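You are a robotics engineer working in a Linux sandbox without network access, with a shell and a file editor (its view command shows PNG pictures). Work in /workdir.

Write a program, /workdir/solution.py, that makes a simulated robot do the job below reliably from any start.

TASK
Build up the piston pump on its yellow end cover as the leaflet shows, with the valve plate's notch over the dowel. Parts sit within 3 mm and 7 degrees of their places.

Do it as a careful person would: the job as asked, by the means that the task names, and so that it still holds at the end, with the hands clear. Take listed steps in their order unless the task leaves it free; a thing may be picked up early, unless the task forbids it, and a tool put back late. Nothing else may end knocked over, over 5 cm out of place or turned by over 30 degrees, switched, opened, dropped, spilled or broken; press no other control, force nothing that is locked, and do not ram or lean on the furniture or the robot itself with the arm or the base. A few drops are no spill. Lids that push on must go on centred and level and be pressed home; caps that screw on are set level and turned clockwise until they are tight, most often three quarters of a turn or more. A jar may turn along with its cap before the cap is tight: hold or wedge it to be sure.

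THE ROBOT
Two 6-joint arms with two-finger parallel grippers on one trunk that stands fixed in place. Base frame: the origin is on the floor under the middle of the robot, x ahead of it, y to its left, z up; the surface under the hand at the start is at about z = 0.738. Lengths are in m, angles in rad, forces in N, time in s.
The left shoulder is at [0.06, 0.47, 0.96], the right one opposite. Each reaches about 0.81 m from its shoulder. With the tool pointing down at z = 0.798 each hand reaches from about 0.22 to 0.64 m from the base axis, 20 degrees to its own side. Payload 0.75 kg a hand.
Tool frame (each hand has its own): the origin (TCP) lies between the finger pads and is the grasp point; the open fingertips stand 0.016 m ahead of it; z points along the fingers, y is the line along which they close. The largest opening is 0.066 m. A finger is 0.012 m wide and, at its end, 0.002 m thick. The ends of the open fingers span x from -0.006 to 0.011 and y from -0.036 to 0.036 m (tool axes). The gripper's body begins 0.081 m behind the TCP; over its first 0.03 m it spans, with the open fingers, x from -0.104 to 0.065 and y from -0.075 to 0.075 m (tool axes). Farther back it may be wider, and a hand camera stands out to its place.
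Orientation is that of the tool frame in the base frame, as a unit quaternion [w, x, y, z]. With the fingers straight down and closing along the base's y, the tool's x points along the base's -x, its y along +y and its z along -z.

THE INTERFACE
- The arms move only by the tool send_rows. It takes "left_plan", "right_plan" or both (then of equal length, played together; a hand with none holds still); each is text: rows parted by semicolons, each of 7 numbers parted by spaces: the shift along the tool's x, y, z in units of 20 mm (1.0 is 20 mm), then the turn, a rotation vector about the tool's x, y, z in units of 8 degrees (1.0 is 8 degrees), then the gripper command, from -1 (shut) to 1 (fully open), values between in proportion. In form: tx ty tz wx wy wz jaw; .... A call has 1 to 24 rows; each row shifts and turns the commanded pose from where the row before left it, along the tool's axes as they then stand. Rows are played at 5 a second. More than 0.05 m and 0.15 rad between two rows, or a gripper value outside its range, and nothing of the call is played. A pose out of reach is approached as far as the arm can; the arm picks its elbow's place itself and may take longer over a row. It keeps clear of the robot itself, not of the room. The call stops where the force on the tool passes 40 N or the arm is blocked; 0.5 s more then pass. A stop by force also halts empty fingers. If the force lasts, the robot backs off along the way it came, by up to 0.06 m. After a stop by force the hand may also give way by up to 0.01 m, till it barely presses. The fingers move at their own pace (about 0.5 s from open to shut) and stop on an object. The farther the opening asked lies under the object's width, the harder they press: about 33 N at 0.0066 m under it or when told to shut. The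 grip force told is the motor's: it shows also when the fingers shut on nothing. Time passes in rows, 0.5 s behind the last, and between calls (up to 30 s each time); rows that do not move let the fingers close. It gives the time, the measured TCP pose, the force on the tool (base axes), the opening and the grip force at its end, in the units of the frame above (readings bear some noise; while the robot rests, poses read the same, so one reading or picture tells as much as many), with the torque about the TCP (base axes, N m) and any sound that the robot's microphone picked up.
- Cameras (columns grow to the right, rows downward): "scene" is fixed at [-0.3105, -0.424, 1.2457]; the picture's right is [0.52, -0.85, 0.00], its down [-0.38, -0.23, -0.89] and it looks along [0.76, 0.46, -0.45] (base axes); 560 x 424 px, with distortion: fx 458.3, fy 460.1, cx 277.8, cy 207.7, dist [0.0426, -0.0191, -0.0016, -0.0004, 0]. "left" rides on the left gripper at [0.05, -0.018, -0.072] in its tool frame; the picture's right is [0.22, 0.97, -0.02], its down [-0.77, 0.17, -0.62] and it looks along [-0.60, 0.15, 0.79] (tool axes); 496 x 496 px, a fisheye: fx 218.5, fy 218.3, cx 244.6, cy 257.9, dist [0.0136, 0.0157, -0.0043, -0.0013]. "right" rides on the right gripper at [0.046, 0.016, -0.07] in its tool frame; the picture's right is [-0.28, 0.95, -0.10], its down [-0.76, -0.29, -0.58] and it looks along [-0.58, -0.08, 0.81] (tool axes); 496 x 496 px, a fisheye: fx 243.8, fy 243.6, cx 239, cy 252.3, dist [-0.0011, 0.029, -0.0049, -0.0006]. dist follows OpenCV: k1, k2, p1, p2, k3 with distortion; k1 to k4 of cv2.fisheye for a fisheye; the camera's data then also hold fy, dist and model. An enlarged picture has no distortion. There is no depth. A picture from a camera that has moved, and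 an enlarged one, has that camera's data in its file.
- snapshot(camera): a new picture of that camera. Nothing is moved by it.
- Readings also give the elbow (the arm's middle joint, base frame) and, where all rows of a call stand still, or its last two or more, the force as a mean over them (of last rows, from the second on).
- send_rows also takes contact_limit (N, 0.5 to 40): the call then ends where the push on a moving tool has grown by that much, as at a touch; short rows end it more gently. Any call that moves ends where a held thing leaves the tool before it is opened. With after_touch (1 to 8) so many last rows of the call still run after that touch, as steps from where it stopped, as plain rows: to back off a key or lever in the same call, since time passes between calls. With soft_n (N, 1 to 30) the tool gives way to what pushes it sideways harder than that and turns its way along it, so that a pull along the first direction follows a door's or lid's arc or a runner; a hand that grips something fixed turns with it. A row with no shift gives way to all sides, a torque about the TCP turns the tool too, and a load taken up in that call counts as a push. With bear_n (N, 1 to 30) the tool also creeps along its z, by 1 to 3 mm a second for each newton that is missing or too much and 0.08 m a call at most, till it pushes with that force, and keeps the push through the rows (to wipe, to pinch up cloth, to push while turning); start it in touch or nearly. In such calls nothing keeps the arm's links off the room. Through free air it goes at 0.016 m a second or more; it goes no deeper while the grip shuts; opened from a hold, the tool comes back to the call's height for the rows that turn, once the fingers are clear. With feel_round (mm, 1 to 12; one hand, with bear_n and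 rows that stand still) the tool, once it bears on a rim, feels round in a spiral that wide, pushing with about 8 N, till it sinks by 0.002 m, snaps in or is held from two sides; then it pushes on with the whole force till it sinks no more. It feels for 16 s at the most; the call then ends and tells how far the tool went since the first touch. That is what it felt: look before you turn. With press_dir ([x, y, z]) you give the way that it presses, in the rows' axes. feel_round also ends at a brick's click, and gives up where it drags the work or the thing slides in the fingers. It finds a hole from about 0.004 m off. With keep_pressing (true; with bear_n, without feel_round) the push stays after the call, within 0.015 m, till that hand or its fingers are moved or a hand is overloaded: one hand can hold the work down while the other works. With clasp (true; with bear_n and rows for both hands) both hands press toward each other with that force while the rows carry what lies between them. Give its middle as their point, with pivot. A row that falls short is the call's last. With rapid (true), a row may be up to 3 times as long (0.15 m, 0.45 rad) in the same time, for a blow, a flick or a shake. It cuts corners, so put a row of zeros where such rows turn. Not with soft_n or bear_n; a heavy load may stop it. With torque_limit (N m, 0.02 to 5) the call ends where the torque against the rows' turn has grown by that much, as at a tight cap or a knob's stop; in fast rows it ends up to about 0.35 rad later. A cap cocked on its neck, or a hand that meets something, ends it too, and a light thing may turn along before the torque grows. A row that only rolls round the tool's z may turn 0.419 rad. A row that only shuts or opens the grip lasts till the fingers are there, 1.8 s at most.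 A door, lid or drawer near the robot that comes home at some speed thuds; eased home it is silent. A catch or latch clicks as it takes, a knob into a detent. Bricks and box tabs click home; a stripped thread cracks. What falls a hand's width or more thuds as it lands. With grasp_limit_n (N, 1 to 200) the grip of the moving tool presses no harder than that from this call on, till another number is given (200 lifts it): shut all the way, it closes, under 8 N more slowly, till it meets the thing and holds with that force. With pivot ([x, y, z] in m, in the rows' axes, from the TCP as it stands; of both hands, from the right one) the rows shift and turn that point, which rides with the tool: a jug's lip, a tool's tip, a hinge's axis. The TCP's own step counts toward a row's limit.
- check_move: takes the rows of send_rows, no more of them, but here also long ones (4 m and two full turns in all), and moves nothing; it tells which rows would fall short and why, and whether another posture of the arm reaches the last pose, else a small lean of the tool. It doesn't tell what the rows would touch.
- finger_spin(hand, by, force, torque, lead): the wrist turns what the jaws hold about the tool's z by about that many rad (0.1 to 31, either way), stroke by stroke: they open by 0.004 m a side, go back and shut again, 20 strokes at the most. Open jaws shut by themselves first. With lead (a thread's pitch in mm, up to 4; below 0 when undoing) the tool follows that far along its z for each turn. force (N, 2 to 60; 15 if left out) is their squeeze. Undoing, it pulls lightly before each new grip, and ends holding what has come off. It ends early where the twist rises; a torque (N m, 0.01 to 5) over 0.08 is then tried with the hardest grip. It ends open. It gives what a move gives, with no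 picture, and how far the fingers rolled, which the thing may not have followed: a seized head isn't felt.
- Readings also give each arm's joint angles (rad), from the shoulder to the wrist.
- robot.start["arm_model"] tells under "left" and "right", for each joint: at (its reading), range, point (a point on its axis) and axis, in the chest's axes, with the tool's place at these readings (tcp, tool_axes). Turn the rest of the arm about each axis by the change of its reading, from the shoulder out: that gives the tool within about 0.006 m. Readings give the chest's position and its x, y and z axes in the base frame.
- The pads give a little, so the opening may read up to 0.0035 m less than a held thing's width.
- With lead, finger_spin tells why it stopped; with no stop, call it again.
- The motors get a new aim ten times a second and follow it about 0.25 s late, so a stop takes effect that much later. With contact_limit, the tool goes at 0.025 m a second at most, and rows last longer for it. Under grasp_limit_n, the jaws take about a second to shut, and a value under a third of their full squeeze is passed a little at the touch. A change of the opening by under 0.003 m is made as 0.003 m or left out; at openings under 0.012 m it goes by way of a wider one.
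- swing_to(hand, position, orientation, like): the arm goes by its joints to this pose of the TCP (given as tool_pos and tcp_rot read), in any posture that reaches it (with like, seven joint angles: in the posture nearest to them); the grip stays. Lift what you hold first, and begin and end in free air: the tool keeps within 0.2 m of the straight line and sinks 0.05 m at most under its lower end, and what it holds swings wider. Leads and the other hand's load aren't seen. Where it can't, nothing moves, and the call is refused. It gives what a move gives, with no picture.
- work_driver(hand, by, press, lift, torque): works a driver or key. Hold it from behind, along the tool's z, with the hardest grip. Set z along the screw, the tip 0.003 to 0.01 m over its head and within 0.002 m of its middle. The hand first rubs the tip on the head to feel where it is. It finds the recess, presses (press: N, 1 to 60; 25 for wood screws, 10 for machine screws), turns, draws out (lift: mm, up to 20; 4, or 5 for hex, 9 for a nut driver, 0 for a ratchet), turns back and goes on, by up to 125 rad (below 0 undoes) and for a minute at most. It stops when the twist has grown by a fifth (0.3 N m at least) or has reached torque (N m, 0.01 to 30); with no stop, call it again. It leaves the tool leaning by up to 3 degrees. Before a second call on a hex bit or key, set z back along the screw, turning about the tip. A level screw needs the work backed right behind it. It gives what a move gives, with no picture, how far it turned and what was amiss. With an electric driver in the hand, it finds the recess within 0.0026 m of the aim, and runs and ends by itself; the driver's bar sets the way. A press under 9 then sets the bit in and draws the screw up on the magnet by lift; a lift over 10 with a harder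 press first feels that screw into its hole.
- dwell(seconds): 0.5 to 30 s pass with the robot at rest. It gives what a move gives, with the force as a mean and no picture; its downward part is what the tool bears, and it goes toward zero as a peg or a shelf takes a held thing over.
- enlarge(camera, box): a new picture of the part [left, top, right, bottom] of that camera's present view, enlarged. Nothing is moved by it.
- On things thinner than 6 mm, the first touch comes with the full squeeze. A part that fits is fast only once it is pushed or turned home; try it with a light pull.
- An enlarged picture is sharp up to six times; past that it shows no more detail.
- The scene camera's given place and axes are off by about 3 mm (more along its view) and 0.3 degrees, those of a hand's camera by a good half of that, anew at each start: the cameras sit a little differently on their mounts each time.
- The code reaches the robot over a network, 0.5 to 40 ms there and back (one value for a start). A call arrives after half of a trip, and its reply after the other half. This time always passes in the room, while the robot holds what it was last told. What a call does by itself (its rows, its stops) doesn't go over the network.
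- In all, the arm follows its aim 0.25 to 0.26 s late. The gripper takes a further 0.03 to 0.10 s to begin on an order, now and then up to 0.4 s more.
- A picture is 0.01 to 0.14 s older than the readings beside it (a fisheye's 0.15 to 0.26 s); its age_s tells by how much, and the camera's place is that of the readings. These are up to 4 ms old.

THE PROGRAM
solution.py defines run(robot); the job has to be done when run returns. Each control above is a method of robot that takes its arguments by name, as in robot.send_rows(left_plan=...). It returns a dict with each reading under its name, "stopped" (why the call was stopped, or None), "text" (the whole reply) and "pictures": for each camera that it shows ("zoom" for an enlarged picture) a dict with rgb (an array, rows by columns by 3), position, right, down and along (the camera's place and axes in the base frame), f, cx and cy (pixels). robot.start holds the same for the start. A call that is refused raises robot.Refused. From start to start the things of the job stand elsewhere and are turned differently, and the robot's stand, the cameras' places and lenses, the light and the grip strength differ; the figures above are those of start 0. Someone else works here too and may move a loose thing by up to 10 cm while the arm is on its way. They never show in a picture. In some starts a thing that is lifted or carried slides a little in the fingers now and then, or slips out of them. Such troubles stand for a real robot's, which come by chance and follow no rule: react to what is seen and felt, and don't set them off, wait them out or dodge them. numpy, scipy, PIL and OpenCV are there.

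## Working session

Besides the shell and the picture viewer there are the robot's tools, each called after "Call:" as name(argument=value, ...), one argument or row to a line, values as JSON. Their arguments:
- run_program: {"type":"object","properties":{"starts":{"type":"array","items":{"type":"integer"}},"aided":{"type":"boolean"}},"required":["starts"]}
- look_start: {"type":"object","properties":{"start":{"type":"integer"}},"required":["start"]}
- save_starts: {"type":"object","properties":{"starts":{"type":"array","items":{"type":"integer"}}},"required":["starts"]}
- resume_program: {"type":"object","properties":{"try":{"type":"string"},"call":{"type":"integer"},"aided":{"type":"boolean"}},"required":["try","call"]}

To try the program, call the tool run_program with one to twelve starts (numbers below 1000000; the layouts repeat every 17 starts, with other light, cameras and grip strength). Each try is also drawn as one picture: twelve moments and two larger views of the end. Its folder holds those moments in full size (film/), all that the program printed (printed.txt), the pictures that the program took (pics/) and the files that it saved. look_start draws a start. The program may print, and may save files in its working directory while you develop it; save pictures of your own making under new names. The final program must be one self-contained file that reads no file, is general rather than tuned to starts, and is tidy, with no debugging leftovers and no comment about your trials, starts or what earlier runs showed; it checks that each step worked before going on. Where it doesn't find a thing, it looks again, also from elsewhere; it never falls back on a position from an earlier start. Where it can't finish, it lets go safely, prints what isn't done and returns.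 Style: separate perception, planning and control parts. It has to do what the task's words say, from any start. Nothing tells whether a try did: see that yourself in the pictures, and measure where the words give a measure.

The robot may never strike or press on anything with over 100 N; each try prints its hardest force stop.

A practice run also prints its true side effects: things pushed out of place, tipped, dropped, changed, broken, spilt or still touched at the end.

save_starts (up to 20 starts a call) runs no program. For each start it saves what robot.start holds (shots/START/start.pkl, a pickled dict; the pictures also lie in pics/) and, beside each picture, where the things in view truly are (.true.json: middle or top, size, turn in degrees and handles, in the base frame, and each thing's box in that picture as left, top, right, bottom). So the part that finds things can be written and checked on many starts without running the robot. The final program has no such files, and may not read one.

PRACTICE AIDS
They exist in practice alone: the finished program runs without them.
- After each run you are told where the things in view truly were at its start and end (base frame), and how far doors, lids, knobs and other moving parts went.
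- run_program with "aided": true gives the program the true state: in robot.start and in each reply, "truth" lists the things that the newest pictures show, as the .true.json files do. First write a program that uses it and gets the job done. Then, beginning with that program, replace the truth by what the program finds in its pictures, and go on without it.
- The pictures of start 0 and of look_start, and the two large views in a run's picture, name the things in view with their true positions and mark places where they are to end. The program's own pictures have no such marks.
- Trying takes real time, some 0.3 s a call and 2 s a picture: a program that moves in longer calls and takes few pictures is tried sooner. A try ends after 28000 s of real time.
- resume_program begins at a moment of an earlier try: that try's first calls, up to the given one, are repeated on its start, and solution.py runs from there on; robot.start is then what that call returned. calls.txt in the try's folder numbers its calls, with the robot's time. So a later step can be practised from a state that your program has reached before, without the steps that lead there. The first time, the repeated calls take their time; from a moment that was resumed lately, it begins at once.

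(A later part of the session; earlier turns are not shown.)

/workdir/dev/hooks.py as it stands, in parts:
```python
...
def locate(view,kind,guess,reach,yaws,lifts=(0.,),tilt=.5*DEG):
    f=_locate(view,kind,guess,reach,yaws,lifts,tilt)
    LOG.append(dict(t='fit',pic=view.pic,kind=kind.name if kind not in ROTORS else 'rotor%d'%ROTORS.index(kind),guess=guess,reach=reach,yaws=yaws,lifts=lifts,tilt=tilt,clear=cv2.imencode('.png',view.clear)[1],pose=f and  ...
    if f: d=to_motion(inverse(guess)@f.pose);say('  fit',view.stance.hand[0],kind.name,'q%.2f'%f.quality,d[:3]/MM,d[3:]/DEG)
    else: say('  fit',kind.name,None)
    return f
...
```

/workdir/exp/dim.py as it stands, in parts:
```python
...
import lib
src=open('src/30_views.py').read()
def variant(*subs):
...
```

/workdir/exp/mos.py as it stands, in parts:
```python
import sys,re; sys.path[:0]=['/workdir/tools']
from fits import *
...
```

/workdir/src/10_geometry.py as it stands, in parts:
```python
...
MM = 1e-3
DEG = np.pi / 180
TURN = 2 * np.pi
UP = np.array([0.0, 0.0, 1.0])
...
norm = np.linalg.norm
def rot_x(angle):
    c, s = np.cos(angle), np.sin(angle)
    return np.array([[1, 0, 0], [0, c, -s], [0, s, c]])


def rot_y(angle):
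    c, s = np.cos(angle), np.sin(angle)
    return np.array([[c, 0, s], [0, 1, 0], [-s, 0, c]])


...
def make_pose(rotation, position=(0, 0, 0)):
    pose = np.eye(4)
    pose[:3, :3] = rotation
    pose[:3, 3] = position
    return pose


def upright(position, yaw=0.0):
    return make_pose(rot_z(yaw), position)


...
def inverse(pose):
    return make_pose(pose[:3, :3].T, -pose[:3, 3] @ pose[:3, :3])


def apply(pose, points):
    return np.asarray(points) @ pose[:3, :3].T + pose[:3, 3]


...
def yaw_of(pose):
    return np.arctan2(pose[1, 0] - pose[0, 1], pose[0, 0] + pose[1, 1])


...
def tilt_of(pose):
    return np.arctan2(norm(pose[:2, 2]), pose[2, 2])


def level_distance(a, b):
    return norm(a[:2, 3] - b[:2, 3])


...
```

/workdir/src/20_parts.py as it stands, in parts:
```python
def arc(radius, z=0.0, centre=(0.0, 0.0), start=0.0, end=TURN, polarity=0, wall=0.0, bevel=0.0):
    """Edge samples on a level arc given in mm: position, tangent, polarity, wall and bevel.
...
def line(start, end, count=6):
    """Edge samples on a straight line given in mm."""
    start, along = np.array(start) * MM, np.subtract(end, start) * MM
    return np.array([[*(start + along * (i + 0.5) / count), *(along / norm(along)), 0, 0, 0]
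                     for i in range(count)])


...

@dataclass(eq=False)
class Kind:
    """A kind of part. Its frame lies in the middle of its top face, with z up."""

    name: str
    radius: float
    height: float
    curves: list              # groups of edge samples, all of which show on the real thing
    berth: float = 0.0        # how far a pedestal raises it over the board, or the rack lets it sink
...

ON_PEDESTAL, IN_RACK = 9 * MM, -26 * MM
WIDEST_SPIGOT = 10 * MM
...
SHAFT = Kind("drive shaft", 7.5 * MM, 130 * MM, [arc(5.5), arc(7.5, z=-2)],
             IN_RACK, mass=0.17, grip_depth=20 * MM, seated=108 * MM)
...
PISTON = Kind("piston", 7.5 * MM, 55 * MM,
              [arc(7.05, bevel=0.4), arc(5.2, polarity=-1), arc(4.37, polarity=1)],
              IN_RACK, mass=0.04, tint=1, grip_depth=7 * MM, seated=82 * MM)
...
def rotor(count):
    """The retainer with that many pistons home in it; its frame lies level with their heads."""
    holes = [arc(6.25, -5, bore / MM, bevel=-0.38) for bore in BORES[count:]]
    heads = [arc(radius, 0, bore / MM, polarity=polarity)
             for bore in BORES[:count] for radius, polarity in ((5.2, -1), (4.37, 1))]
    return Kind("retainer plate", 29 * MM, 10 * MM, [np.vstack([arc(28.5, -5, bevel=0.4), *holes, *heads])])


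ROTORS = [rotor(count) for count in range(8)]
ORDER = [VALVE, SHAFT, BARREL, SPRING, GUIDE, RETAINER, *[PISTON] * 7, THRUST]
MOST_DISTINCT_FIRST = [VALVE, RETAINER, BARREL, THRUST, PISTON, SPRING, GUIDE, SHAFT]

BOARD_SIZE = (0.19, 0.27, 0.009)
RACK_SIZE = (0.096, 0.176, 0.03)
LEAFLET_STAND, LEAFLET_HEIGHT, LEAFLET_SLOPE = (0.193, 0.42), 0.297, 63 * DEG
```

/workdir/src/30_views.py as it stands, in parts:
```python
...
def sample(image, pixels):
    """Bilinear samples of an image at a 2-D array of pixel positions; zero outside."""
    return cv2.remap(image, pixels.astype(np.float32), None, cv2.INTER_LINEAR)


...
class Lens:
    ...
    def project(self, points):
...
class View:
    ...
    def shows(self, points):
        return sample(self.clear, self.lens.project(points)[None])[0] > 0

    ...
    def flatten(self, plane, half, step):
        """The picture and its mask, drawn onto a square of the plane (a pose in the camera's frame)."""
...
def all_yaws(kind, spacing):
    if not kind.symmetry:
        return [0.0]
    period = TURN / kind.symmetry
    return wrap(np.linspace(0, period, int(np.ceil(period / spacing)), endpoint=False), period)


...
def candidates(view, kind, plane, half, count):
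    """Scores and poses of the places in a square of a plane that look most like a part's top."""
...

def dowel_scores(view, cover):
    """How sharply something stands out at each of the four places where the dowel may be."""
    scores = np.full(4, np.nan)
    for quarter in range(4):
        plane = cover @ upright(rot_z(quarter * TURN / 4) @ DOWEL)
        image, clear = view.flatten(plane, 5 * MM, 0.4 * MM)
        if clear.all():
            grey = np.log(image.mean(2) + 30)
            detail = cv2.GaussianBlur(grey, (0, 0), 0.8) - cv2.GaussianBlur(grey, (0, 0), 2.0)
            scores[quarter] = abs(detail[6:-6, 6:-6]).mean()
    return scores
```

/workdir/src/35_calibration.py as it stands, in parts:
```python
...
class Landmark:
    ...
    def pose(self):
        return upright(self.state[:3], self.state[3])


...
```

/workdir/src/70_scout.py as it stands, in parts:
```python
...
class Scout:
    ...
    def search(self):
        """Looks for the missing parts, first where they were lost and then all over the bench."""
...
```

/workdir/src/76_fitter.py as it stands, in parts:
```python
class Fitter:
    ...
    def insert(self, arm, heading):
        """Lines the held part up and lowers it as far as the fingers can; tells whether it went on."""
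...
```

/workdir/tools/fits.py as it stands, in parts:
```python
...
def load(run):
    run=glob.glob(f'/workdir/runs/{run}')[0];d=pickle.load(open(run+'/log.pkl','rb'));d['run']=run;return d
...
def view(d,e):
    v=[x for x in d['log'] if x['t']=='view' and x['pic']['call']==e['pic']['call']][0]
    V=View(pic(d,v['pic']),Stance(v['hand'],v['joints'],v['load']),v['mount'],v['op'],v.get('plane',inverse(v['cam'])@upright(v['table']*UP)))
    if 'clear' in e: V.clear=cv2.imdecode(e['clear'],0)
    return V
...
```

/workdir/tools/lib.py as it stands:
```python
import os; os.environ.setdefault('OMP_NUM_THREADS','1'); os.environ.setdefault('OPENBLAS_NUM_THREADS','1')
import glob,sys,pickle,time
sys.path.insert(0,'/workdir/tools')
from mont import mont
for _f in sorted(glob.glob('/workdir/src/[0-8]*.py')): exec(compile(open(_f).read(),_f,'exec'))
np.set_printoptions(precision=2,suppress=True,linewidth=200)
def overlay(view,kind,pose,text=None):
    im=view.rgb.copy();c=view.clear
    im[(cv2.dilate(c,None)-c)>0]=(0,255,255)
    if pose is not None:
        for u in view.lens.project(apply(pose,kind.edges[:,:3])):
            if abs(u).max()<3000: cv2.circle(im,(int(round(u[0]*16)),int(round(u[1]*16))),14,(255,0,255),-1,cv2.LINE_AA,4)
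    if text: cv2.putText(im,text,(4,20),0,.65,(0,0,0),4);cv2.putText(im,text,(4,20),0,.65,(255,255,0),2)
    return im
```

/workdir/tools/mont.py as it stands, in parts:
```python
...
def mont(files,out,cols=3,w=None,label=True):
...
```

View /workdir/v/a.png

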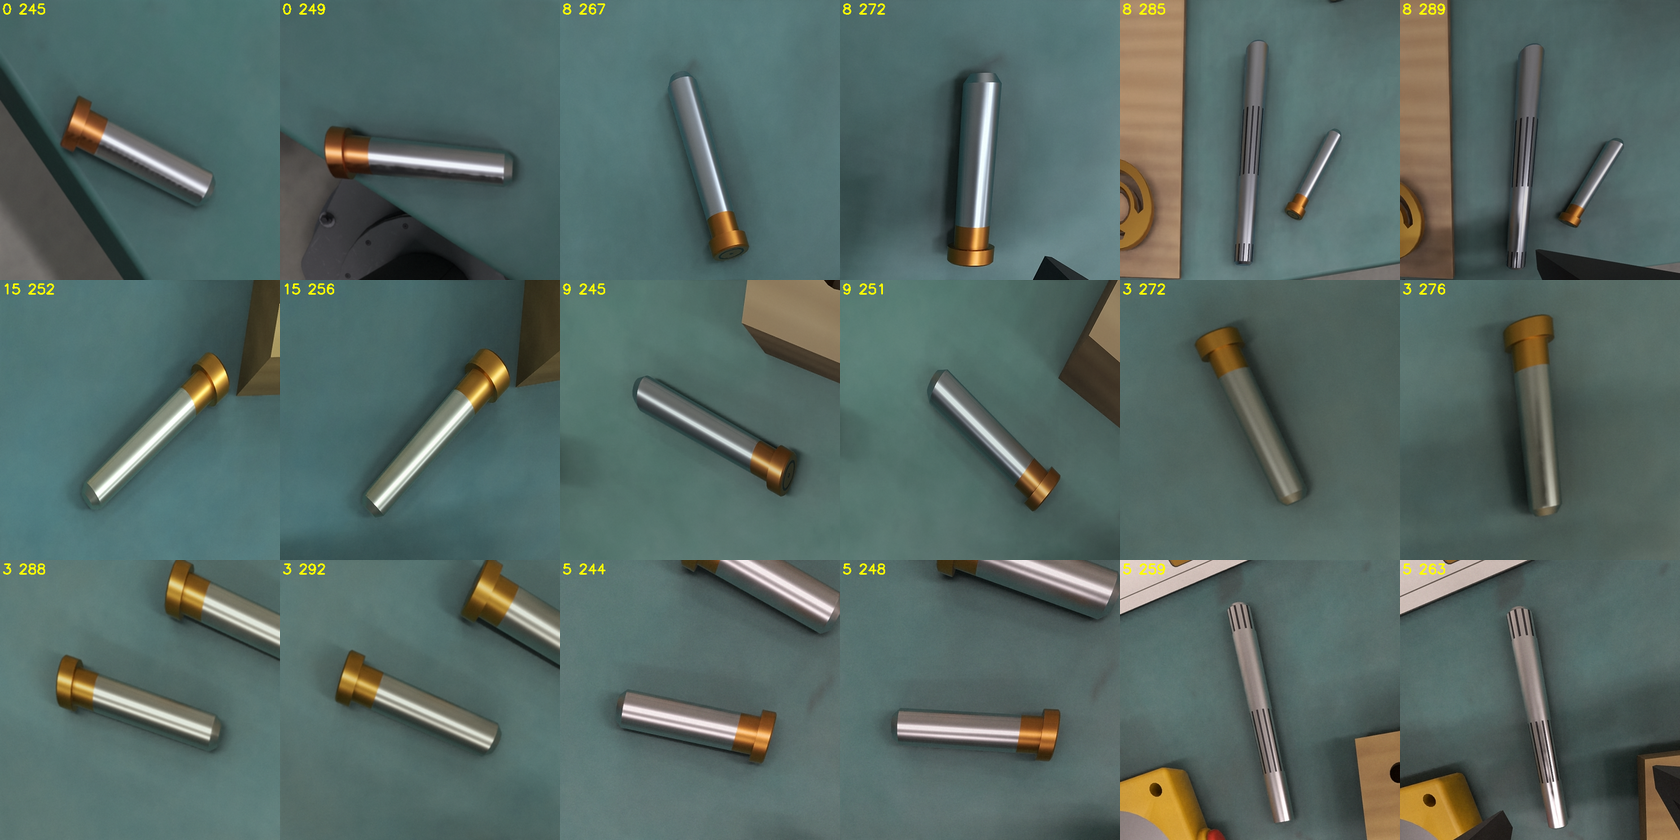

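```bash
cd /workdir; cat > /tmp/s7.py <<'E'
import sys;sys.path.insert(0,'/workdir/tools')
from fits import *
d=load('047_start7');ims=[]
top=np.array([0.514,-0.389,0.811+.065])
for e in d['log']:
    if e['t']=='view' and e['pic']['cam']=='right' and e['pic']['call']>100:
        V=view(d,e);cam=e['cam'];table=e['table'];u=V.lens.project(apply(inverse(cam),top))
        out=[]
        for foot in(3*MM,22*MM):
            plane=inverse(cam)@upright([*cam[:2,3],table+foot+.13])
            C=sorted(candidates(V,SHAFT,plane,.7*(cam[2,3]-table),24),key=lambda c:-c[0])
            out+=[(i,round(float(s),2)) for i,(s,p) in enumerate(C) if norm(V.lens.project(p[:3,3])-u)<8]
        print(e['pic']['call'],cam[:3,3],u,out)
        if 40<u.min() and u.max()<456:
            im=overlay(V,SHAFT,None)[int(u[1])-40:int(u[1])+40,int(u[0])-40:int(u[0])+40];im=cv2.resize(im,(300,300),interpolation=cv2.INTER_CUBIC);cv2.putText(im,str(e['pic']['call']),(4,24),0,.8,(255,255,0),2);ims.append(im)
mont(ims,'/workdir/v/a.png',5,250)
print([(n,p[:3,3].round(3).tolist()) for n,p,f in d['things'] if n=='piston'])
E
python3 /tmp/s7.py
```

```text
102 [ 0.37 -0.12  1.04] [528.38 149.26] []
113 [ 0.36 -0.35  1.04] [273.24 -42.17] []
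117 [ 0.58 -0.37  1.04] [331.48 225.69] []
122 [ 0.57 -0.14  1.05] [496.97 246.95] []
126 [ 0.49 -0.33  1.09] [328.71 100.8 ] [(11, 0.41), (8, 0.39)]
164 [ 0.28 -0.23  1.02] [476.09  24.89] []
168 [ 0.47 -0.25  1.02] [459.74 101.87] [(4, 0.4), (4, 0.32)]
172 [ 0.47 -0.48  1.02] [107.46 166.21] [(4, 0.39), (19, 0.22), (0, 0.37)]
176 [ 0.64 -0.28  1.02] [425.9  293.34] []
180 [ 0.54 -0.08  1.02] [527.38 264.58] []
184 [ 0.3  -0.03  1.02] [557.26 215.25] []
190 [ 0.28 -0.45  1.02] [ 4.17 77.44] []
[('piston', [0.336, -0.095, 0.797]), ('piston', [0.53, -0.231, 0.797]), ('piston', [0.507, -0.301, 0.801]), ('piston', [0.457, -0.306, 0.801]), ('piston', [0.375, -0.334, 0.797]), ('piston', [0.604, -0.31, 0.797]), ('piston', [0.535, -0.471, 0.797])]
```

View /workdir/v/a.png

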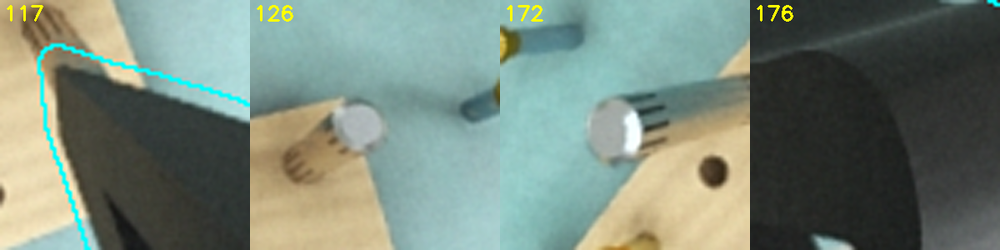

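```bash
cd /workdir; for r in runs/046_* runs/047_*; do echo -n "$r: "; grep -A1 -E "fit . drive shaft" $r/trace.txt | grep -B1 -E "rec drive|HELD drive" | grep -oE "q0\.[0-9]+|q1" | head -12 | tr '\n' ' '; echo; done
```

```text
runs/046_start120: q0.82 q0.89 q0.93 q0.93 q0.88 
runs/046_start121: q0.96 q0.90 q0.90 q0.88 q0.90 q0.98 q0.95 q0.90 q0.93 q0.89 q0.89 q1 
runs/046_start122: q0.94 q0.94 q0.96 q0.92 q0.93 q0.94 q0.91 q0.94 q0.92 q0.87 q0.88 q0.92 
runs/046_start123: q0.98 q0.88 q0.98 q0.81 q0.82 q0.95 q0.92 q0.87 q0.93 q0.93 q0.96 q0.92 
runs/046_start124: q0.98 q0.86 q0.89 q0.82 q0.86 q0.89 q0.91 q0.93 q0.87 q0.91 q0.92 q0.87 
runs/046_start125: q0.94 q0.98 q0.95 q0.95 q0.95 q0.75 q0.92 q0.87 q0.94 q0.92 q0.90 q0.94 
runs/046_start128: q0.82 q0.89 q0.94 q0.93 q0.90 q0.92 q0.91 q0.89 q0.93 q0.92 q0.89 q0.91 
runs/046_start129: q0.94 q0.82 q0.86 q0.90 q0.93 q0.94 q0.79 q0.96 q0.89 q0.93 q0.92 q0.94 
runs/046_start130: q0.91 q0.89 q0.94 q0.91 q0.93 q0.85 q0.91 q0.84 q0.88 q0.98 q0.90 q0.92 
runs/046_start131: q0.96 q0.92 q0.92 q1 q0.97 q0.90 q0.87 q0.87 q0.88 q0.94 q0.87 q0.90 
runs/046_start132: q0.75 q0.90 q0.96 q0.93 q0.87 q0.88 q0.91 q0.84 q0.88 q0.92 q0.92 q0.97 
runs/046_start133: q0.92 q0.92 q0.93 q0.85 q0.90 q0.88 q0.93 q0.83 q0.91 q0.89 q0.87 q0.87 
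runs/047_start0: q0.85 q0.94 q0.94 
runs/047_start15: q0.94 q0.97 q0.97 
runs/047_start16: q0.80 q0.94 q0.92 
runs/047_start3: q0.87 q0.96 q0.92 
runs/047_start5: q1 q0.97 q0.94 
runs/047_start7: 
runs/047_start8: q0.83 q0.85 q0.94 
runs/047_start9: q0.92 q0.98 q0.94 
```

```bash
cd /workdir; python3 - <<'E'
from tools.sub import sub
sub('20_parts.py','''ON_PEDESTAL, IN_RACK =''','''class Profile(Kind):
    """A slender part seen from the side. Its frame lies in its middle, with x toward the part's top."""

    def edges_from(self, eye):
        roll = rot_x(np.arctan2(eye[1], eye[2]))
        return np.hstack([self.edges[:, :3] @ roll, self.edges[:, 3:6] @ roll, self.edges[:, 6:]])

    @property
    def to_part(self):
        """The part's own frame."""
        return make_pose(rot_y(TURN / 4), (self.radius, 0, 0))


def flanks(radius, start, end):
    """Edge samples on the outline of a cylinder along x, given in mm."""
    return np.vstack([line((start, y, 0), (end, y, 0), min(4 + int(end - start), 30)) for y in (-radius, radius)])


def girdle(radius, x):
    """Edge samples on the upper half of a circle round x, given in mm."""
    edges = arc(radius, x, start=120 * DEG, end=240 * DEG)
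    return np.hstack([edges[:, :3] @ rot_y(-TURN / 4), edges[:, 3:6] @ rot_y(-TURN / 4), edges[:, 6:]])


ON_PEDESTAL, IN_RACK =''')
sub('20_parts.py','''ROTORS = [rotor(count) for count in range(8)]
''','''ROTORS = [rotor(count) for count in range(8)]
PROFILES = {
    PISTON: Profile("piston", 27.5 * MM, 6.5 * MM,
                    [np.vstack([flanks(5.5, -24, 22), girdle(5.5, -24.5)]),
                     np.vstack([flanks(7.5, 23, 27), girdle(7.5, 27.5), girdle(5.5, 14.5)])], symmetry=1),
    SHAFT: Profile("drive shaft", 65 * MM, 7.5 * MM,
                   [flanks(7.5, -62, 62), np.vstack([girdle(7.5, -63), girdle(7.5, 63)])], symmetry=2)}
''')
E
cat > /tmp/ly2.py <<'E'
import sys;sys.path.insert(0,'/workdir/tools')
from fits import *
ims=[];sh=[]
for r in (0,8,15,16,9,3,5):
    d=load('047_start%d'%r)
    for e in [e for e in d['log'] if isinstance(e.get('tag'),dict)]:
        t=e['tag'];K=PROFILES[PISTON if 'piston' in t['name'] else SHAFT];V=view(d,e)
        g=inverse(e['cam'])@upright([*t['centre'][:2],e['table']+K.height]);t0=time.time()
        f=locate(V,K,g,10*MM,all_yaws(K,4*DEG),(0,),2*DEG)
        P=e['cam']@f.pose
        print(r,e['pic']['call'],K.name,'q%.2f'%f.quality,(P[:3,3]-(e['cam']@g)[:3,3])/MM,'yaw %.1f slope %.1f'%(yaw_of(P)/DEG,P[2,0]/DEG),'%.2fs'%(time.time()-t0))
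        if norm(g[:3,3])<.22:
            eye=inverse(f.pose)[:3,3];pl=f.pose@make_pose(rot_x(-np.arctan2(eye[1],eye[2])))
            if K.radius<.03:
                im=V.flatten(pl,.032,.1*MM)[0][220:420].astype(np.uint8).copy();s=10;c=320;L=ims
            else: im=V.flatten(pl,.07,.1*MM)[0][600:800].astype(np.uint8).copy();s=10;c=700;L=sh
            for x in range(-65,66,5): cv2.line(im,(c+x*s,0),(c+x*s,14 if x%10 else 22),(255,255,0))
            for y in(-7.5,-5.5,5.5,7.5): cv2.line(im,(0,int(100+y*s)),(20,int(100+y*s)),(255,255,0))
            cv2.putText(im,'%d eye %.0f'%(r,np.arctan2(eye[0],norm(eye[1:]))/DEG),(30,190),0,.6,(255,255,0),2)
            L.append((abs(eye[0]),im))
ims=[i for _,i in sorted(ims,key=lambda x:x[0])[:4]]
A=np.vstack([np.hstack(ims[:2]),np.hstack(ims[2:])]);A=np.pad(A,((0,0),(0,1401-A.shape[1]),(0,0)))
cv2.imwrite('/workdir/v/a.png',np.vstack([A]+[i for _,i in sh])[...,::-1])
E
python3 /tmp/ly2.py
```

```text
0 245 piston q0.59 [-1.96 -1.57 -0.94] yaw 104.6 slope -0.4 0.18s
0 249 piston q0.38 [ 0.03 -0.2   1.39] yaw 111.9 slope -0.5 0.18s
0 254 piston q0.36 [-4.2   0.4   0.37] yaw -84.9 slope -0.4 0.16s
0 260 piston q0.52 [-3.98  0.19  0.67] yaw -88.4 slope 0.6 0.16s
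8 267 piston q0.44 [-4.52  2.3  -6.4 ] yaw -169.0 slope 1.6 0.16s
8 272 piston q0.43 [-5.01  2.01 -0.39] yaw -166.9 slope -0.1 0.16s
8 277 piston q0.35 [-4.81 -2.06  0.7 ] yaw 174.0 slope 0.6 0.17s
8 280 piston q0.41 [-4.91 -1.72  1.53] yaw 175.7 slope -1.1 0.17s
8 285 drive shaft q0.63 [-6.42  2.15 -0.71] yaw 24.8 slope 1.3 0.08s
8 289 drive shaft q0.51 [-6.82  2.38  0.81] yaw 24.6 slope 0.2 0.08s
15 252 piston q0.66 [-0.93 -4.45 -0.9 ] yaw -34.2 slope 3.4 0.16s
15 256 piston q0.50 [  3.02  -7.11 -10.14] yaw -38.4 slope -1.5 0.16s
15 260 piston q0.60 [-0.44 -1.99 -0.52] yaw -91.6 slope -1.5 0.16s
15 263 piston q0.61 [-1.2  -3.47  1.2 ] yaw -91.8 slope -1.5 0.16s
16 251 piston q0.53 [-2.78  3.86  2.32] yaw -97.3 slope -1.0 0.17s
16 255 piston q0.50 [-1.71  2.89  1.43] yaw -100.2 slope -0.6 0.17s
9 245 piston q0.79 [ 0.02 -4.2   0.29] yaw -112.3 slope -0.0 0.17s
9 251 piston q0.58 [ 0.44 -4.37  0.29] yaw -112.0 slope 0.8 0.16s
9 254 piston q0.52 [-1.64 -5.21 -0.32] yaw -80.7 slope -0.0 0.16s
9 257 piston q0.49 [-1.59 -5.53  0.7 ] yaw -80.5 slope 0.2 0.16s
3 272 piston q0.59 [  7.14   1.27 -11.89] yaw 8.4 slope -0.1 0.16s
3 276 piston q0.41 [3.27 3.12 0.21] yaw 0.6 slope -0.3 0.16s
3 280 piston q0.52 [ 2.99  1.5  -4.71] yaw 93.4 slope 0.6 0.16s
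3 284 piston q0.75 [2.12 0.2  1.4 ] yaw 92.9 slope -0.3 0.17s
3 288 piston q0.58 [ 1.58  0.92 -1.6 ] yaw 96.4 slope 0.2 0.17s
3 292 piston q0.65 [ 0.88 -0.01  1.22] yaw 96.3 slope -0.5 0.16s
5 244 piston q0.45 [-6.39  0.85  1.23] yaw -84.3 slope 0.1 0.16s
5 248 piston q0.66 [-5.74  0.76  1.66] yaw -85.5 slope 0.3 0.17s
5 252 piston q0.44 [-7.1  -0.55  3.77] yaw 77.3 slope 2.3 0.16s
5 255 piston q0.51 [-6.09 -1.16  1.82] yaw 80.2 slope 0.9 0.16s
5 259 drive shaft q0.65 [-4.78 -4.01  1.54] yaw 6.1 slope 0.8 0.07s
5 263 drive shaft q0.42 [-1.01 -2.04 -4.35] yaw 6.4 slope -0.2 0.07s
```

View /workdir/v/a.png

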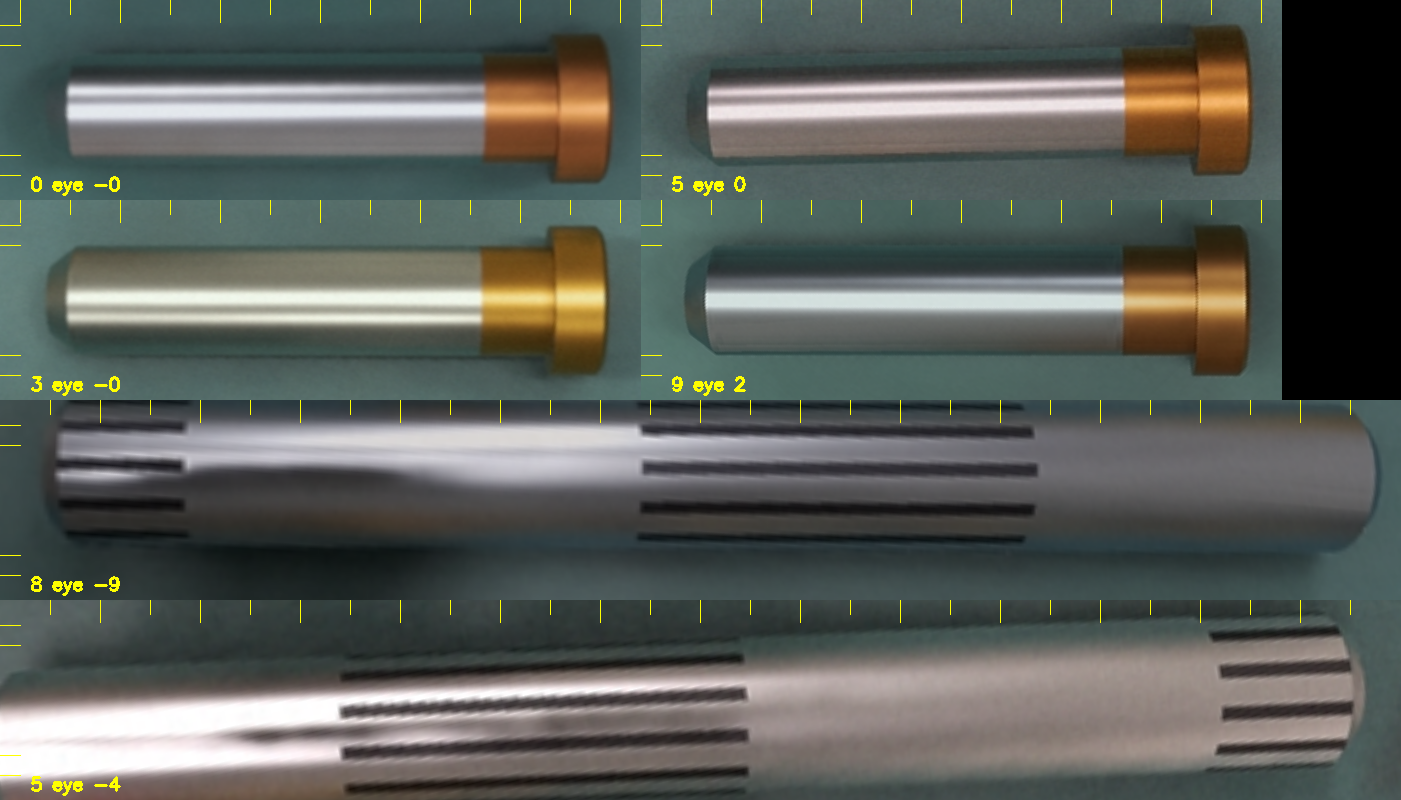

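```bash
cd /workdir; cat > /tmp/en.py <<'E'
import re,glob,numpy as np
ok=[];bad=[]
for r in sorted(glob.glob('/workdir/runs/046_*')):
    kind=None;seq=[]
    for l in open(r+'/trace.txt'):
        if 'PICK' in l:
            kind='piston' in l
            if len(seq)>2: print(r[-3:],' '.join(seq))
            seq=[];on=False
        if not kind: continue
        if 'HELD' in l: on=True
        if not on: continue
        if m:=re.search(r'LOWER (\S+) f (\S+) -> (\S+)',l): low=float(m[1]);df=float(m[3])-float(m[2]);seq.append('L%.1f/%.0f'%(low,df))
        if m:=re.search(r'PRESS left (\S+) force 12',l): (ok if float(m[1])<8.9 else bad).append((low,round(df),float(m[1])));seq.append('P'+m[1])
    if len(seq)>2: print(r[-3:],' '.join(seq))
print(np.histogram([o[0] for o in ok],[-3,0,.8,1.5,2,2.5,3,3.6])[0]);print(bad)
E
python3 /tmp/en.py
```

```text
121 L6.1/6 L3.1/6 P-2.5
122 L0.3/2 P-1.1 L0.6/-0
124 L6.0/8 L5.5/7 L5.1/7 L3.0/6 P30.6 L0.7/3 P-2.8 L0.2/0
128 L5.8/6 L5.4/5 L1.9/3 P-1.0
131 L2.2/3 P10.9 L-1.6/4 P-1.1
131 L5.7/6 L-0.4/4 P-3.4
131 L5.4/6 L4.9/5 L0.7/3 P-2.5
132 L5.9/5 L5.9/5 L5.9/6 L4.9/6 L5.0/8 L3.7/6 L2.2/1 P30.8 L0.2/-2 P-3.5 L0.2/1
133 L5.6/6 L5.4/6 L1.3/4 P-0.3
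[20 33  5  2  7  4  5]
[(3.0, 6, 30.6), (2.2, 3, 10.9), (2.2, 1, 30.8)]
```

```bash
cd /workdir; python3 - <<'E'
from tools.sub import sub
# geometry
sub('10_geometry.py','''def level_distance(a, b):''','''def lies(pose):
    return tilt_of(pose) > 65 * DEG


def level_distance(a, b):''')
sub('20_parts.py','''class Profile(Kind):
    """A slender part seen from the side. Its frame lies in its middle, with x toward the part's top."""

''','''@dataclass(eq=False)
class Profile(Kind):
    """A slender part seen from the side. Its frame lies in its middle, with x toward the part's top."""

    bands: tuple = ()         # where, along x and in mm, brass or splines begin and end
    slope: float = 0.0        # of its axis, when it lies on something level

''')
s=open('src/20_parts.py').read();a=s.index('PROFILES = {');b=s.index('ORDER = ')
open('src/20_parts.py','w').write(s[:a]+'''PROFILES = {
    PISTON: Profile("piston", 27.5 * MM, 6.5 * MM,
                    [np.vstack([flanks(5.5, -25, 15), girdle(5.5, -25.5), girdle(3.5, -27.5)]),
                     np.vstack([flanks(5.5, 15.5, 22), flanks(7.5, 22.7, 27),
                                girdle(5.5, 15.3), girdle(7.5, 22.5), girdle(7.2, 27.4)])],
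                    symmetry=1, grip_depth=10 * MM, bands=(15.3,), slope=2.3 * DEG),
    SHAFT: Profile("drive shaft", 65 * MM, 7.5 * MM,
                   [flanks(7.5, -62, 62), np.vstack([girdle(7.5, -63), girdle(7.5, 63)])],
                   symmetry=2, grip_depth=68 * MM, bands=(-32, 6, 51), slope=0.0)}
'''+s[b:])
sub('20_parts.py','min(4 + int(end - start), 30))','4 + int(end - start) // 3)')
# views
sub('30_views.py','''def dowel_scores(''','''def band_score(view, profile, pose):
    """How well brass and dark splines agree with their places along a part that is seen from the side."""
    step = 0.3 * MM
    image = np.log(view.flatten(pose @ upright(0.8 * profile.height * UP), profile.radius - MM, step)[0] + 15)
    middle = len(image) // 2
    strip = image[middle - 12:middle + 13]
    grooves = cv2.morphologyEx(strip.mean(2), cv2.MORPH_BLACKHAT, np.ones((7, 1), np.uint8))
    banded = np.searchsorted(profile.bands, (np.arange(len(image)) - middle) * step / MM) % 2
    return np.corrcoef((8 * grooves + strip[..., 0] - strip[..., 2]).mean(0), banded)[0, 1]


def dowel_scores(''')
E
cat > /tmp/ly3.py <<'E'
import sys;sys.path.insert(0,'/workdir/tools')
from fits import *
for r in (0,8,15,16,9,3,5):
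    d=load('047_start%d'%r);T=[]
    for e in [e for e in d['log'] if isinstance(e.get('tag'),dict)]:
        t=e['tag'];K=PROFILES[PISTON if 'piston' in t['name'] else SHAFT];V=view(d,e)
        g=inverse(e['cam'])@upright([*t['centre'][:2],e['table']+K.height]);t0=time.time()
        f=locate(V,K,g,10*MM,all_yaws(K,2*DEG),(0,),2*DEG)
        P=e['cam']@f.pose;T.append((K,P))
        print(r,K.name[:5],'q%.2f'%f.quality,((P[:3,3]-(e['cam']@g)[:3,3])/MM).round(1),'%.1f'%(yaw_of(P)/DEG),'b %.2f %.2f'%tuple(band_score(V,K,f.pose@upright((0,0,0),a)) for a in(0,np.pi)),end=' | ' if len(T)%2 else '\n')
    for K,P in T[1::2]:
        out=[]
        for e in d['log']:
            if e.get('tag')=='round' and level_distance(e['cam'],P)<.19:
                V=view(d,e);cam=e['cam'];t0=time.time()
                C=sorted(candidates(V,K,inverse(cam)@upright([*cam[:2,3],e['table']+K.height]),.65*(cam[2,3]-e['table']),24),key=lambda c:-c[0])
                out.append(('%.2f'%level_distance(cam,P),[(i,round(float(s),2)) for i,(s,p) in enumerate(C) if level_distance(cam@p,P)<.012],'top %.2f'%C[0][0],'%.1fs'%(time.time()-t0),'%.1f'%V.shows(apply(inverse(cam)@P,K.edges[:,:3])).mean()))
        print('     ',K.name,out)
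E
python3 /tmp/ly3.py
```

```text
0 pisto q0.51 [-1.8 -0.7 -2. ] 105.2 b 0.96 -0.20 | 0 pisto q0.57 [-2.7 -0.6  1.1] 105.0 b 0.94 -0.14
0 pisto q0.61 [-2.5  1.1 -4. ] -87.2 b 0.50 -0.45 | 0 pisto q0.76 [-3.6 -0.5 -1.1] -88.3 b 0.71 -0.32
      piston [('0.12', [(2, 0.35)], 'top 0.41', '0.9s', '1.0')]
      piston [('0.10', [(0, 0.41)], 'top 0.41', '0.8s', '1.0'), ('0.19', [(7, 0.31)], 'top 0.34', '0.8s', '0.7')]
8 pisto q0.45 [-3.7  3.4 -4.5] -172.2 b 0.97 -0.21 | 8 pisto q0.49 [-4.9  1.4  0.5] -168.7 b 0.96 -0.39
8 pisto q0.59 [-4.9 -0.9  1.8] 176.8 b 0.66 -0.27 | 8 pisto q0.72 [-4.5 -0.  -0.5] 179.2 b 0.97 -0.31
8 drive q0.45 [-6.4  2.4 -6.7] 25.0 b -0.32 0.92 | 8 drive q0.53 [-6.7  2.3  0.5] 24.7 b -0.28 0.96
      piston [('0.15', [(1, 0.4)], 'top 0.51', '0.9s', '1.0'), ('0.15', [(0, 0.42)], 'top 0.42', '0.9s', '1.0'), ('0.17', [(1, 0.29)], 'top 0.32', '0.8s', '1.0'), ('0.14', [(1, 0.36)], 'top 0.36', '0.8s', '0.7')]
      piston [('0.18', [(0, 0.51)], 'top 0.51', '0.9s', '1.0'), ('0.07', [(0, 0.37)], 'top 0.37', '0.8s', '1.0')]
      drive shaft [('0.13', [(0, 0.73)], 'top 0.73', '0.1s', '1.0'), ('0.11', [(0, 0.61)], 'top 0.61', '0.1s', '1.0')]
15 pisto q0.57 [-0.7 -4.   0.5] -36.1 b 0.96 -0.17 | 15 pisto q0.69 [-1.5 -5.2  0.3] -34.3 b 0.89 -0.51
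15 pisto q0.63 [ 0.3 -1.6 -3.7] -92.1 b 0.98 -0.36 | 15 pisto q0.61 [-0.5 -3.5 -2. ] -91.9 b 0.94 -0.50
      piston [('0.14', [(1, 0.35)], 'top 0.39', '0.8s', '1.0'), ('0.13', [(0, 0.38)], 'top 0.38', '0.8s', '1.0'), ('0.19', [], 'top 0.43', '0.8s', '1.0'), ('0.17', [], 'top 0.43', '0.8s', '0.0')]
      piston [('0.08', [(11, 0.31)], 'top 0.39', '0.7s', '1.0'), ('0.15', [(1, 0.37)], 'top 0.38', '0.7s', '1.0')]
16 pisto q0.81 [-1.5  3.1  1.1] -100.2 b 0.97 -0.35 | 16 pisto q0.60 [-2.7  3.5 -2.7] -101.6 b 0.96 -0.27
      piston [('0.06', [(2, 0.38)], 'top 0.42', '0.7s', '1.0'), ('0.18', [(0, 0.42)], 'top 0.42', '0.7s', '1.0')]
9 pisto q0.77 [-0.1 -4.4 -0. ] -112.4 b 0.98 -0.33 | 9 pisto q0.69 [ 0.2 -4.9  0.3] -111.9 b 0.96 -0.36
9 pisto q0.71 [-1.4 -5.9 -0.3] -83.5 b 0.71 -0.29 | 9 pisto q0.78 [-0.5 -6.2 -1.4] -83.2 b 0.85 -0.27
      piston [('0.09', [(16, 0.27)], 'top 0.44', '0.8s', '1.0'), ('0.16', [(0, 0.44)], 'top 0.44', '0.7s', '1.0')]
      piston [('0.06', [(2, 0.35)], 'top 0.44', '0.7s', '1.0'), ('0.18', [(1, 0.36)], 'top 0.44', '0.8s', '1.0'), ('0.18', [(3, 0.37)], 'top 0.42', '0.7s', '1.0')]
3 pisto q0.50 [ 4.3 -1.8 -2.3] 8.4 b 0.98 -0.31 | 3 pisto q0.36 [ 4.   3.1 -2.5] -0.4 b 0.98 -0.35
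3 pisto q0.64 [ 2.6  1.1 -2.1] 92.6 b 0.78 0.08 | 3 pisto q0.68 [ 2.3  0.8 -1. ] 92.3 b 0.68 -0.05
3 pisto q0.57 [ 1.5  0.7 -1. ] 96.7 b 0.70 -0.05 | 3 pisto q0.65 [ 1.3  0.5 -0.6] 96.6 b 0.65 0.07
      piston [('0.14', [(1, 0.36)], 'top 0.42', '0.8s', '1.0'), ('0.09', [(2, 0.41)], 'top 0.42', '0.7s', '1.0')]
      piston [('0.02', [(0, 0.38)], 'top 0.38', '0.7s', '1.0')]
      piston [('0.06', [(2, 0.34)], 'top 0.38', '0.8s', '1.0')]
5 pisto q0.77 [-6.2  0.3  1.2] -86.7 b 0.75 -0.35 | 5 pisto q0.61 [-5.2  0.1  0.1] -85.9 b 0.67 -0.52
5 pisto q0.55 [-4.9 -1.5 -2.4] 77.3 b 0.66 -0.72 | 5 pisto q0.58 [-5.6 -0.7  1.6] 78.7 b 0.72 -0.45
5 drive q0.50 [-4.8 -4.5  2.4] 6.5 b 0.93 -0.25 | 5 drive q0.58 [-4.3 -2.5  1.2] 4.9 b 0.92 -0.36
      piston [('0.10', [(9, 0.33)], 'top 0.38', '0.8s', '1.0'), ('0.14', [(0, 0.35)], 'top 0.35', '0.8s', '1.0')]
      piston [('0.11', [(1, 0.36)], 'top 0.38', '0.8s', '1.0'), ('0.13', [(7, 0.29)], 'top 0.35', '0.8s', '1.0')]
      drive shaft [('0.02', [(0, 0.6)], 'top 0.60', '0.1s', '1.0')]
```

```bash
cd /workdir; python3 - <<'E'
from tools.sub import sub
s=open('src/30_views.py').read();a=s.index('def band_score(');b=s.index('def dowel_scores(')
open('src/30_views.py','w').write(s[:a]+'''def band_score(view, profile, pose):
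    """How well the brass or the splines of a part that is seen from the side show where they should."""
    along, across = np.arange(-profile.radius / MM + 2, profile.radius / MM + 12), np.arange(-3.6, 3.7, 0.3)
    points = np.array([[(x, y, 0) for x in along] for y in across]) * MM
    eye = inverse(pose)[:3, 3] * [0, 1, 1]
    pixels = view.lens.project(apply(pose, points + 0.8 * profile.height * eye / norm(eye)))
    strip = np.log(sample(view.rgb, pixels) + 15.0)
    grooves = cv2.morphologyEx(strip.mean(2), cv2.MORPH_BLACKHAT, np.ones((7, 1), np.uint8))
    seen = (8 * grooves if profile.splined else strip[..., 0] - strip[..., 2]).mean(0)
    spread = np.cov(seen, np.searchsorted(profile.bands, along) % 2)
    return spread[0, 1] / np.sqrt((spread[0, 0] + 0.1**2) * spread[1, 1])


def right_way_round(view, profile, pose):
    """The band score and the pose of a lying part, turned end for end if that agrees better."""
    return max(((band_score(view, profile, each), each) for each in (pose, pose @ upright((0, 0, 0), np.pi))),
               key=lambda option: option[0])


'''+s[b:])
sub('20_parts.py','''    slope: float = 0.0 ''','''    splined: bool = False
    slope: float = 0.0 ''')
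sub('20_parts.py','bands=(15.3,)','bands=(15.3, 27.5)')
sub('20_parts.py','bands=(-32, 6, 51), slope=0.0','bands=(-32, 6, 51, 64), splined=True')
E
cat > /tmp/ly3.py <<'E'
import sys;sys.path.insert(0,'/workdir/tools')
from fits import *
ims=[]
for r in (0,8,15,16,9,3,5):
    d=load('047_start%d'%r);T=[]
    for e in [e for e in d['log'] if isinstance(e.get('tag'),dict)]:
        t=e['tag'];K=PROFILES[PISTON if 'piston' in t['name'] else SHAFT];V=view(d,e)
        g=inverse(e['cam'])@upright([*t['centre'][:2],e['table']+K.height]);t0=time.time()
        f=locate(V,K,g,10*MM,all_yaws(K,2*DEG),(0,),2*DEG)
        P=e['cam']@f.pose;T.append((K,P))
        print('%.2f'%right_way_round(V,K,f.pose)[0],end=' ')
    print()
    for K in PROFILES.values():
        good=[];bad=[]
        for e in d['log']:
            if e.get('tag')=='round':
                V=view(d,e);cam=e['cam']
                for s,p in candidates(V,K,inverse(cam)@upright([*cam[:2,3],e['table']+K.height]),.62*(cam[2,3]-e['table']),40):
                    b=right_way_round(V,K,p)[0]
                    i=[i for i,(k,P) in enumerate(T[1::2]) if k is K and level_distance(cam@p,P)<.014]
                    if i: good.append((i[0],round(float(b),2)))
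                    elif b>.6:
                        bad.append(round(float(b),2))
                        if b>.75: im=V.flatten(p,1.5*K.radius,K.radius/80)[0].astype(np.uint8);cv2.putText(im,'%d %.2f %.2f'%(r,b,s),(4,20),0,.6,(255,255,0),2);ims.append(im)
        print('  ',r,K.name,sorted(good),'false',sorted(bad)[::-1])
mont(ims[:24],'/workdir/v/a.png',8,180)
E
python3 /tmp/ly3.py
```

```text
0.90 0.94 0.92 0.94 
   0 piston [(0, 0.72), (1, 0.87), (1, 0.87)] false [0.82, 0.82, 0.8, 0.79, 0.77, 0.76, 0.72, 0.66, 0.66, 0.64, 0.61, 0.6]
   0 drive shaft [] false []
0.92 0.96 0.95 0.93 0.89 0.95 
   8 piston [(0, 0.5), (0, 0.75), (0, 0.85), (0, 0.87), (1, 0.85), (1, 0.88)] false [0.91, 0.89, 0.85, 0.85, 0.85, 0.85, 0.84, 0.83, 0.83, 0.82, 0.79, 0.76, 0.74, 0.73, 0.72, 0.72, 0.71, 0.71, 0.7, 0.7, 0.61]
   8 drive shaft [(2, 0.51), (2, 0.53)] false []
0.93 0.93 0.90 0.93 
   15 piston [(0, 0.73), (0, 0.81), (1, 0.67), (1, 0.73)] false [0.89, 0.87, 0.84, 0.81, 0.78, 0.77, 0.77, 0.76, 0.75, 0.74, 0.74, 0.7, 0.7, 0.68, 0.66, 0.66, 0.6]
   15 drive shaft [] false []
0.89 0.94 
   16 piston [(0, 0.63), (0, 0.64)] false [0.86, 0.83, 0.79, 0.72, 0.67, 0.66, 0.66, 0.64, 0.62, 0.61, 0.61, 0.61]
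   16 drive shaft [] false []
0.91 0.95 0.94 0.95 
   9 piston [(0, 0.66), (0, 0.88), (1, 0.34), (1, 0.88), (1, 0.89)] false [0.92, 0.85, 0.81, 0.81, 0.8, 0.79, 0.79, 0.78, 0.75, 0.71, 0.7, 0.68, 0.65, 0.65, 0.64, 0.63, 0.63, 0.63, 0.6]
   9 drive shaft [] false []
0.93 0.96 0.92 0.93 0.93 0.93 
   3 piston [(0, 0.86), (0, 0.89), (1, 0.84), (2, 0.8)] false [0.92, 0.85, 0.82, 0.81, 0.79, 0.75, 0.75, 0.73, 0.72, 0.68, 0.66, 0.66, 0.64, 0.63, 0.62]
   3 drive shaft [] false []
0.94 0.96 0.93 0.94 0.92 0.93 
   5 piston [(0, 0.83), (0, 0.91), (1, 0.38), (1, 0.75)] false [0.89, 0.87, 0.86, 0.83, 0.79, 0.79, 0.79, 0.79, 0.78, 0.77, 0.77, 0.74, 0.74, 0.67, 0.65, 0.64, 0.64, 0.61, 0.61]
   5 drive shaft [(2, 0.51)] false []
```

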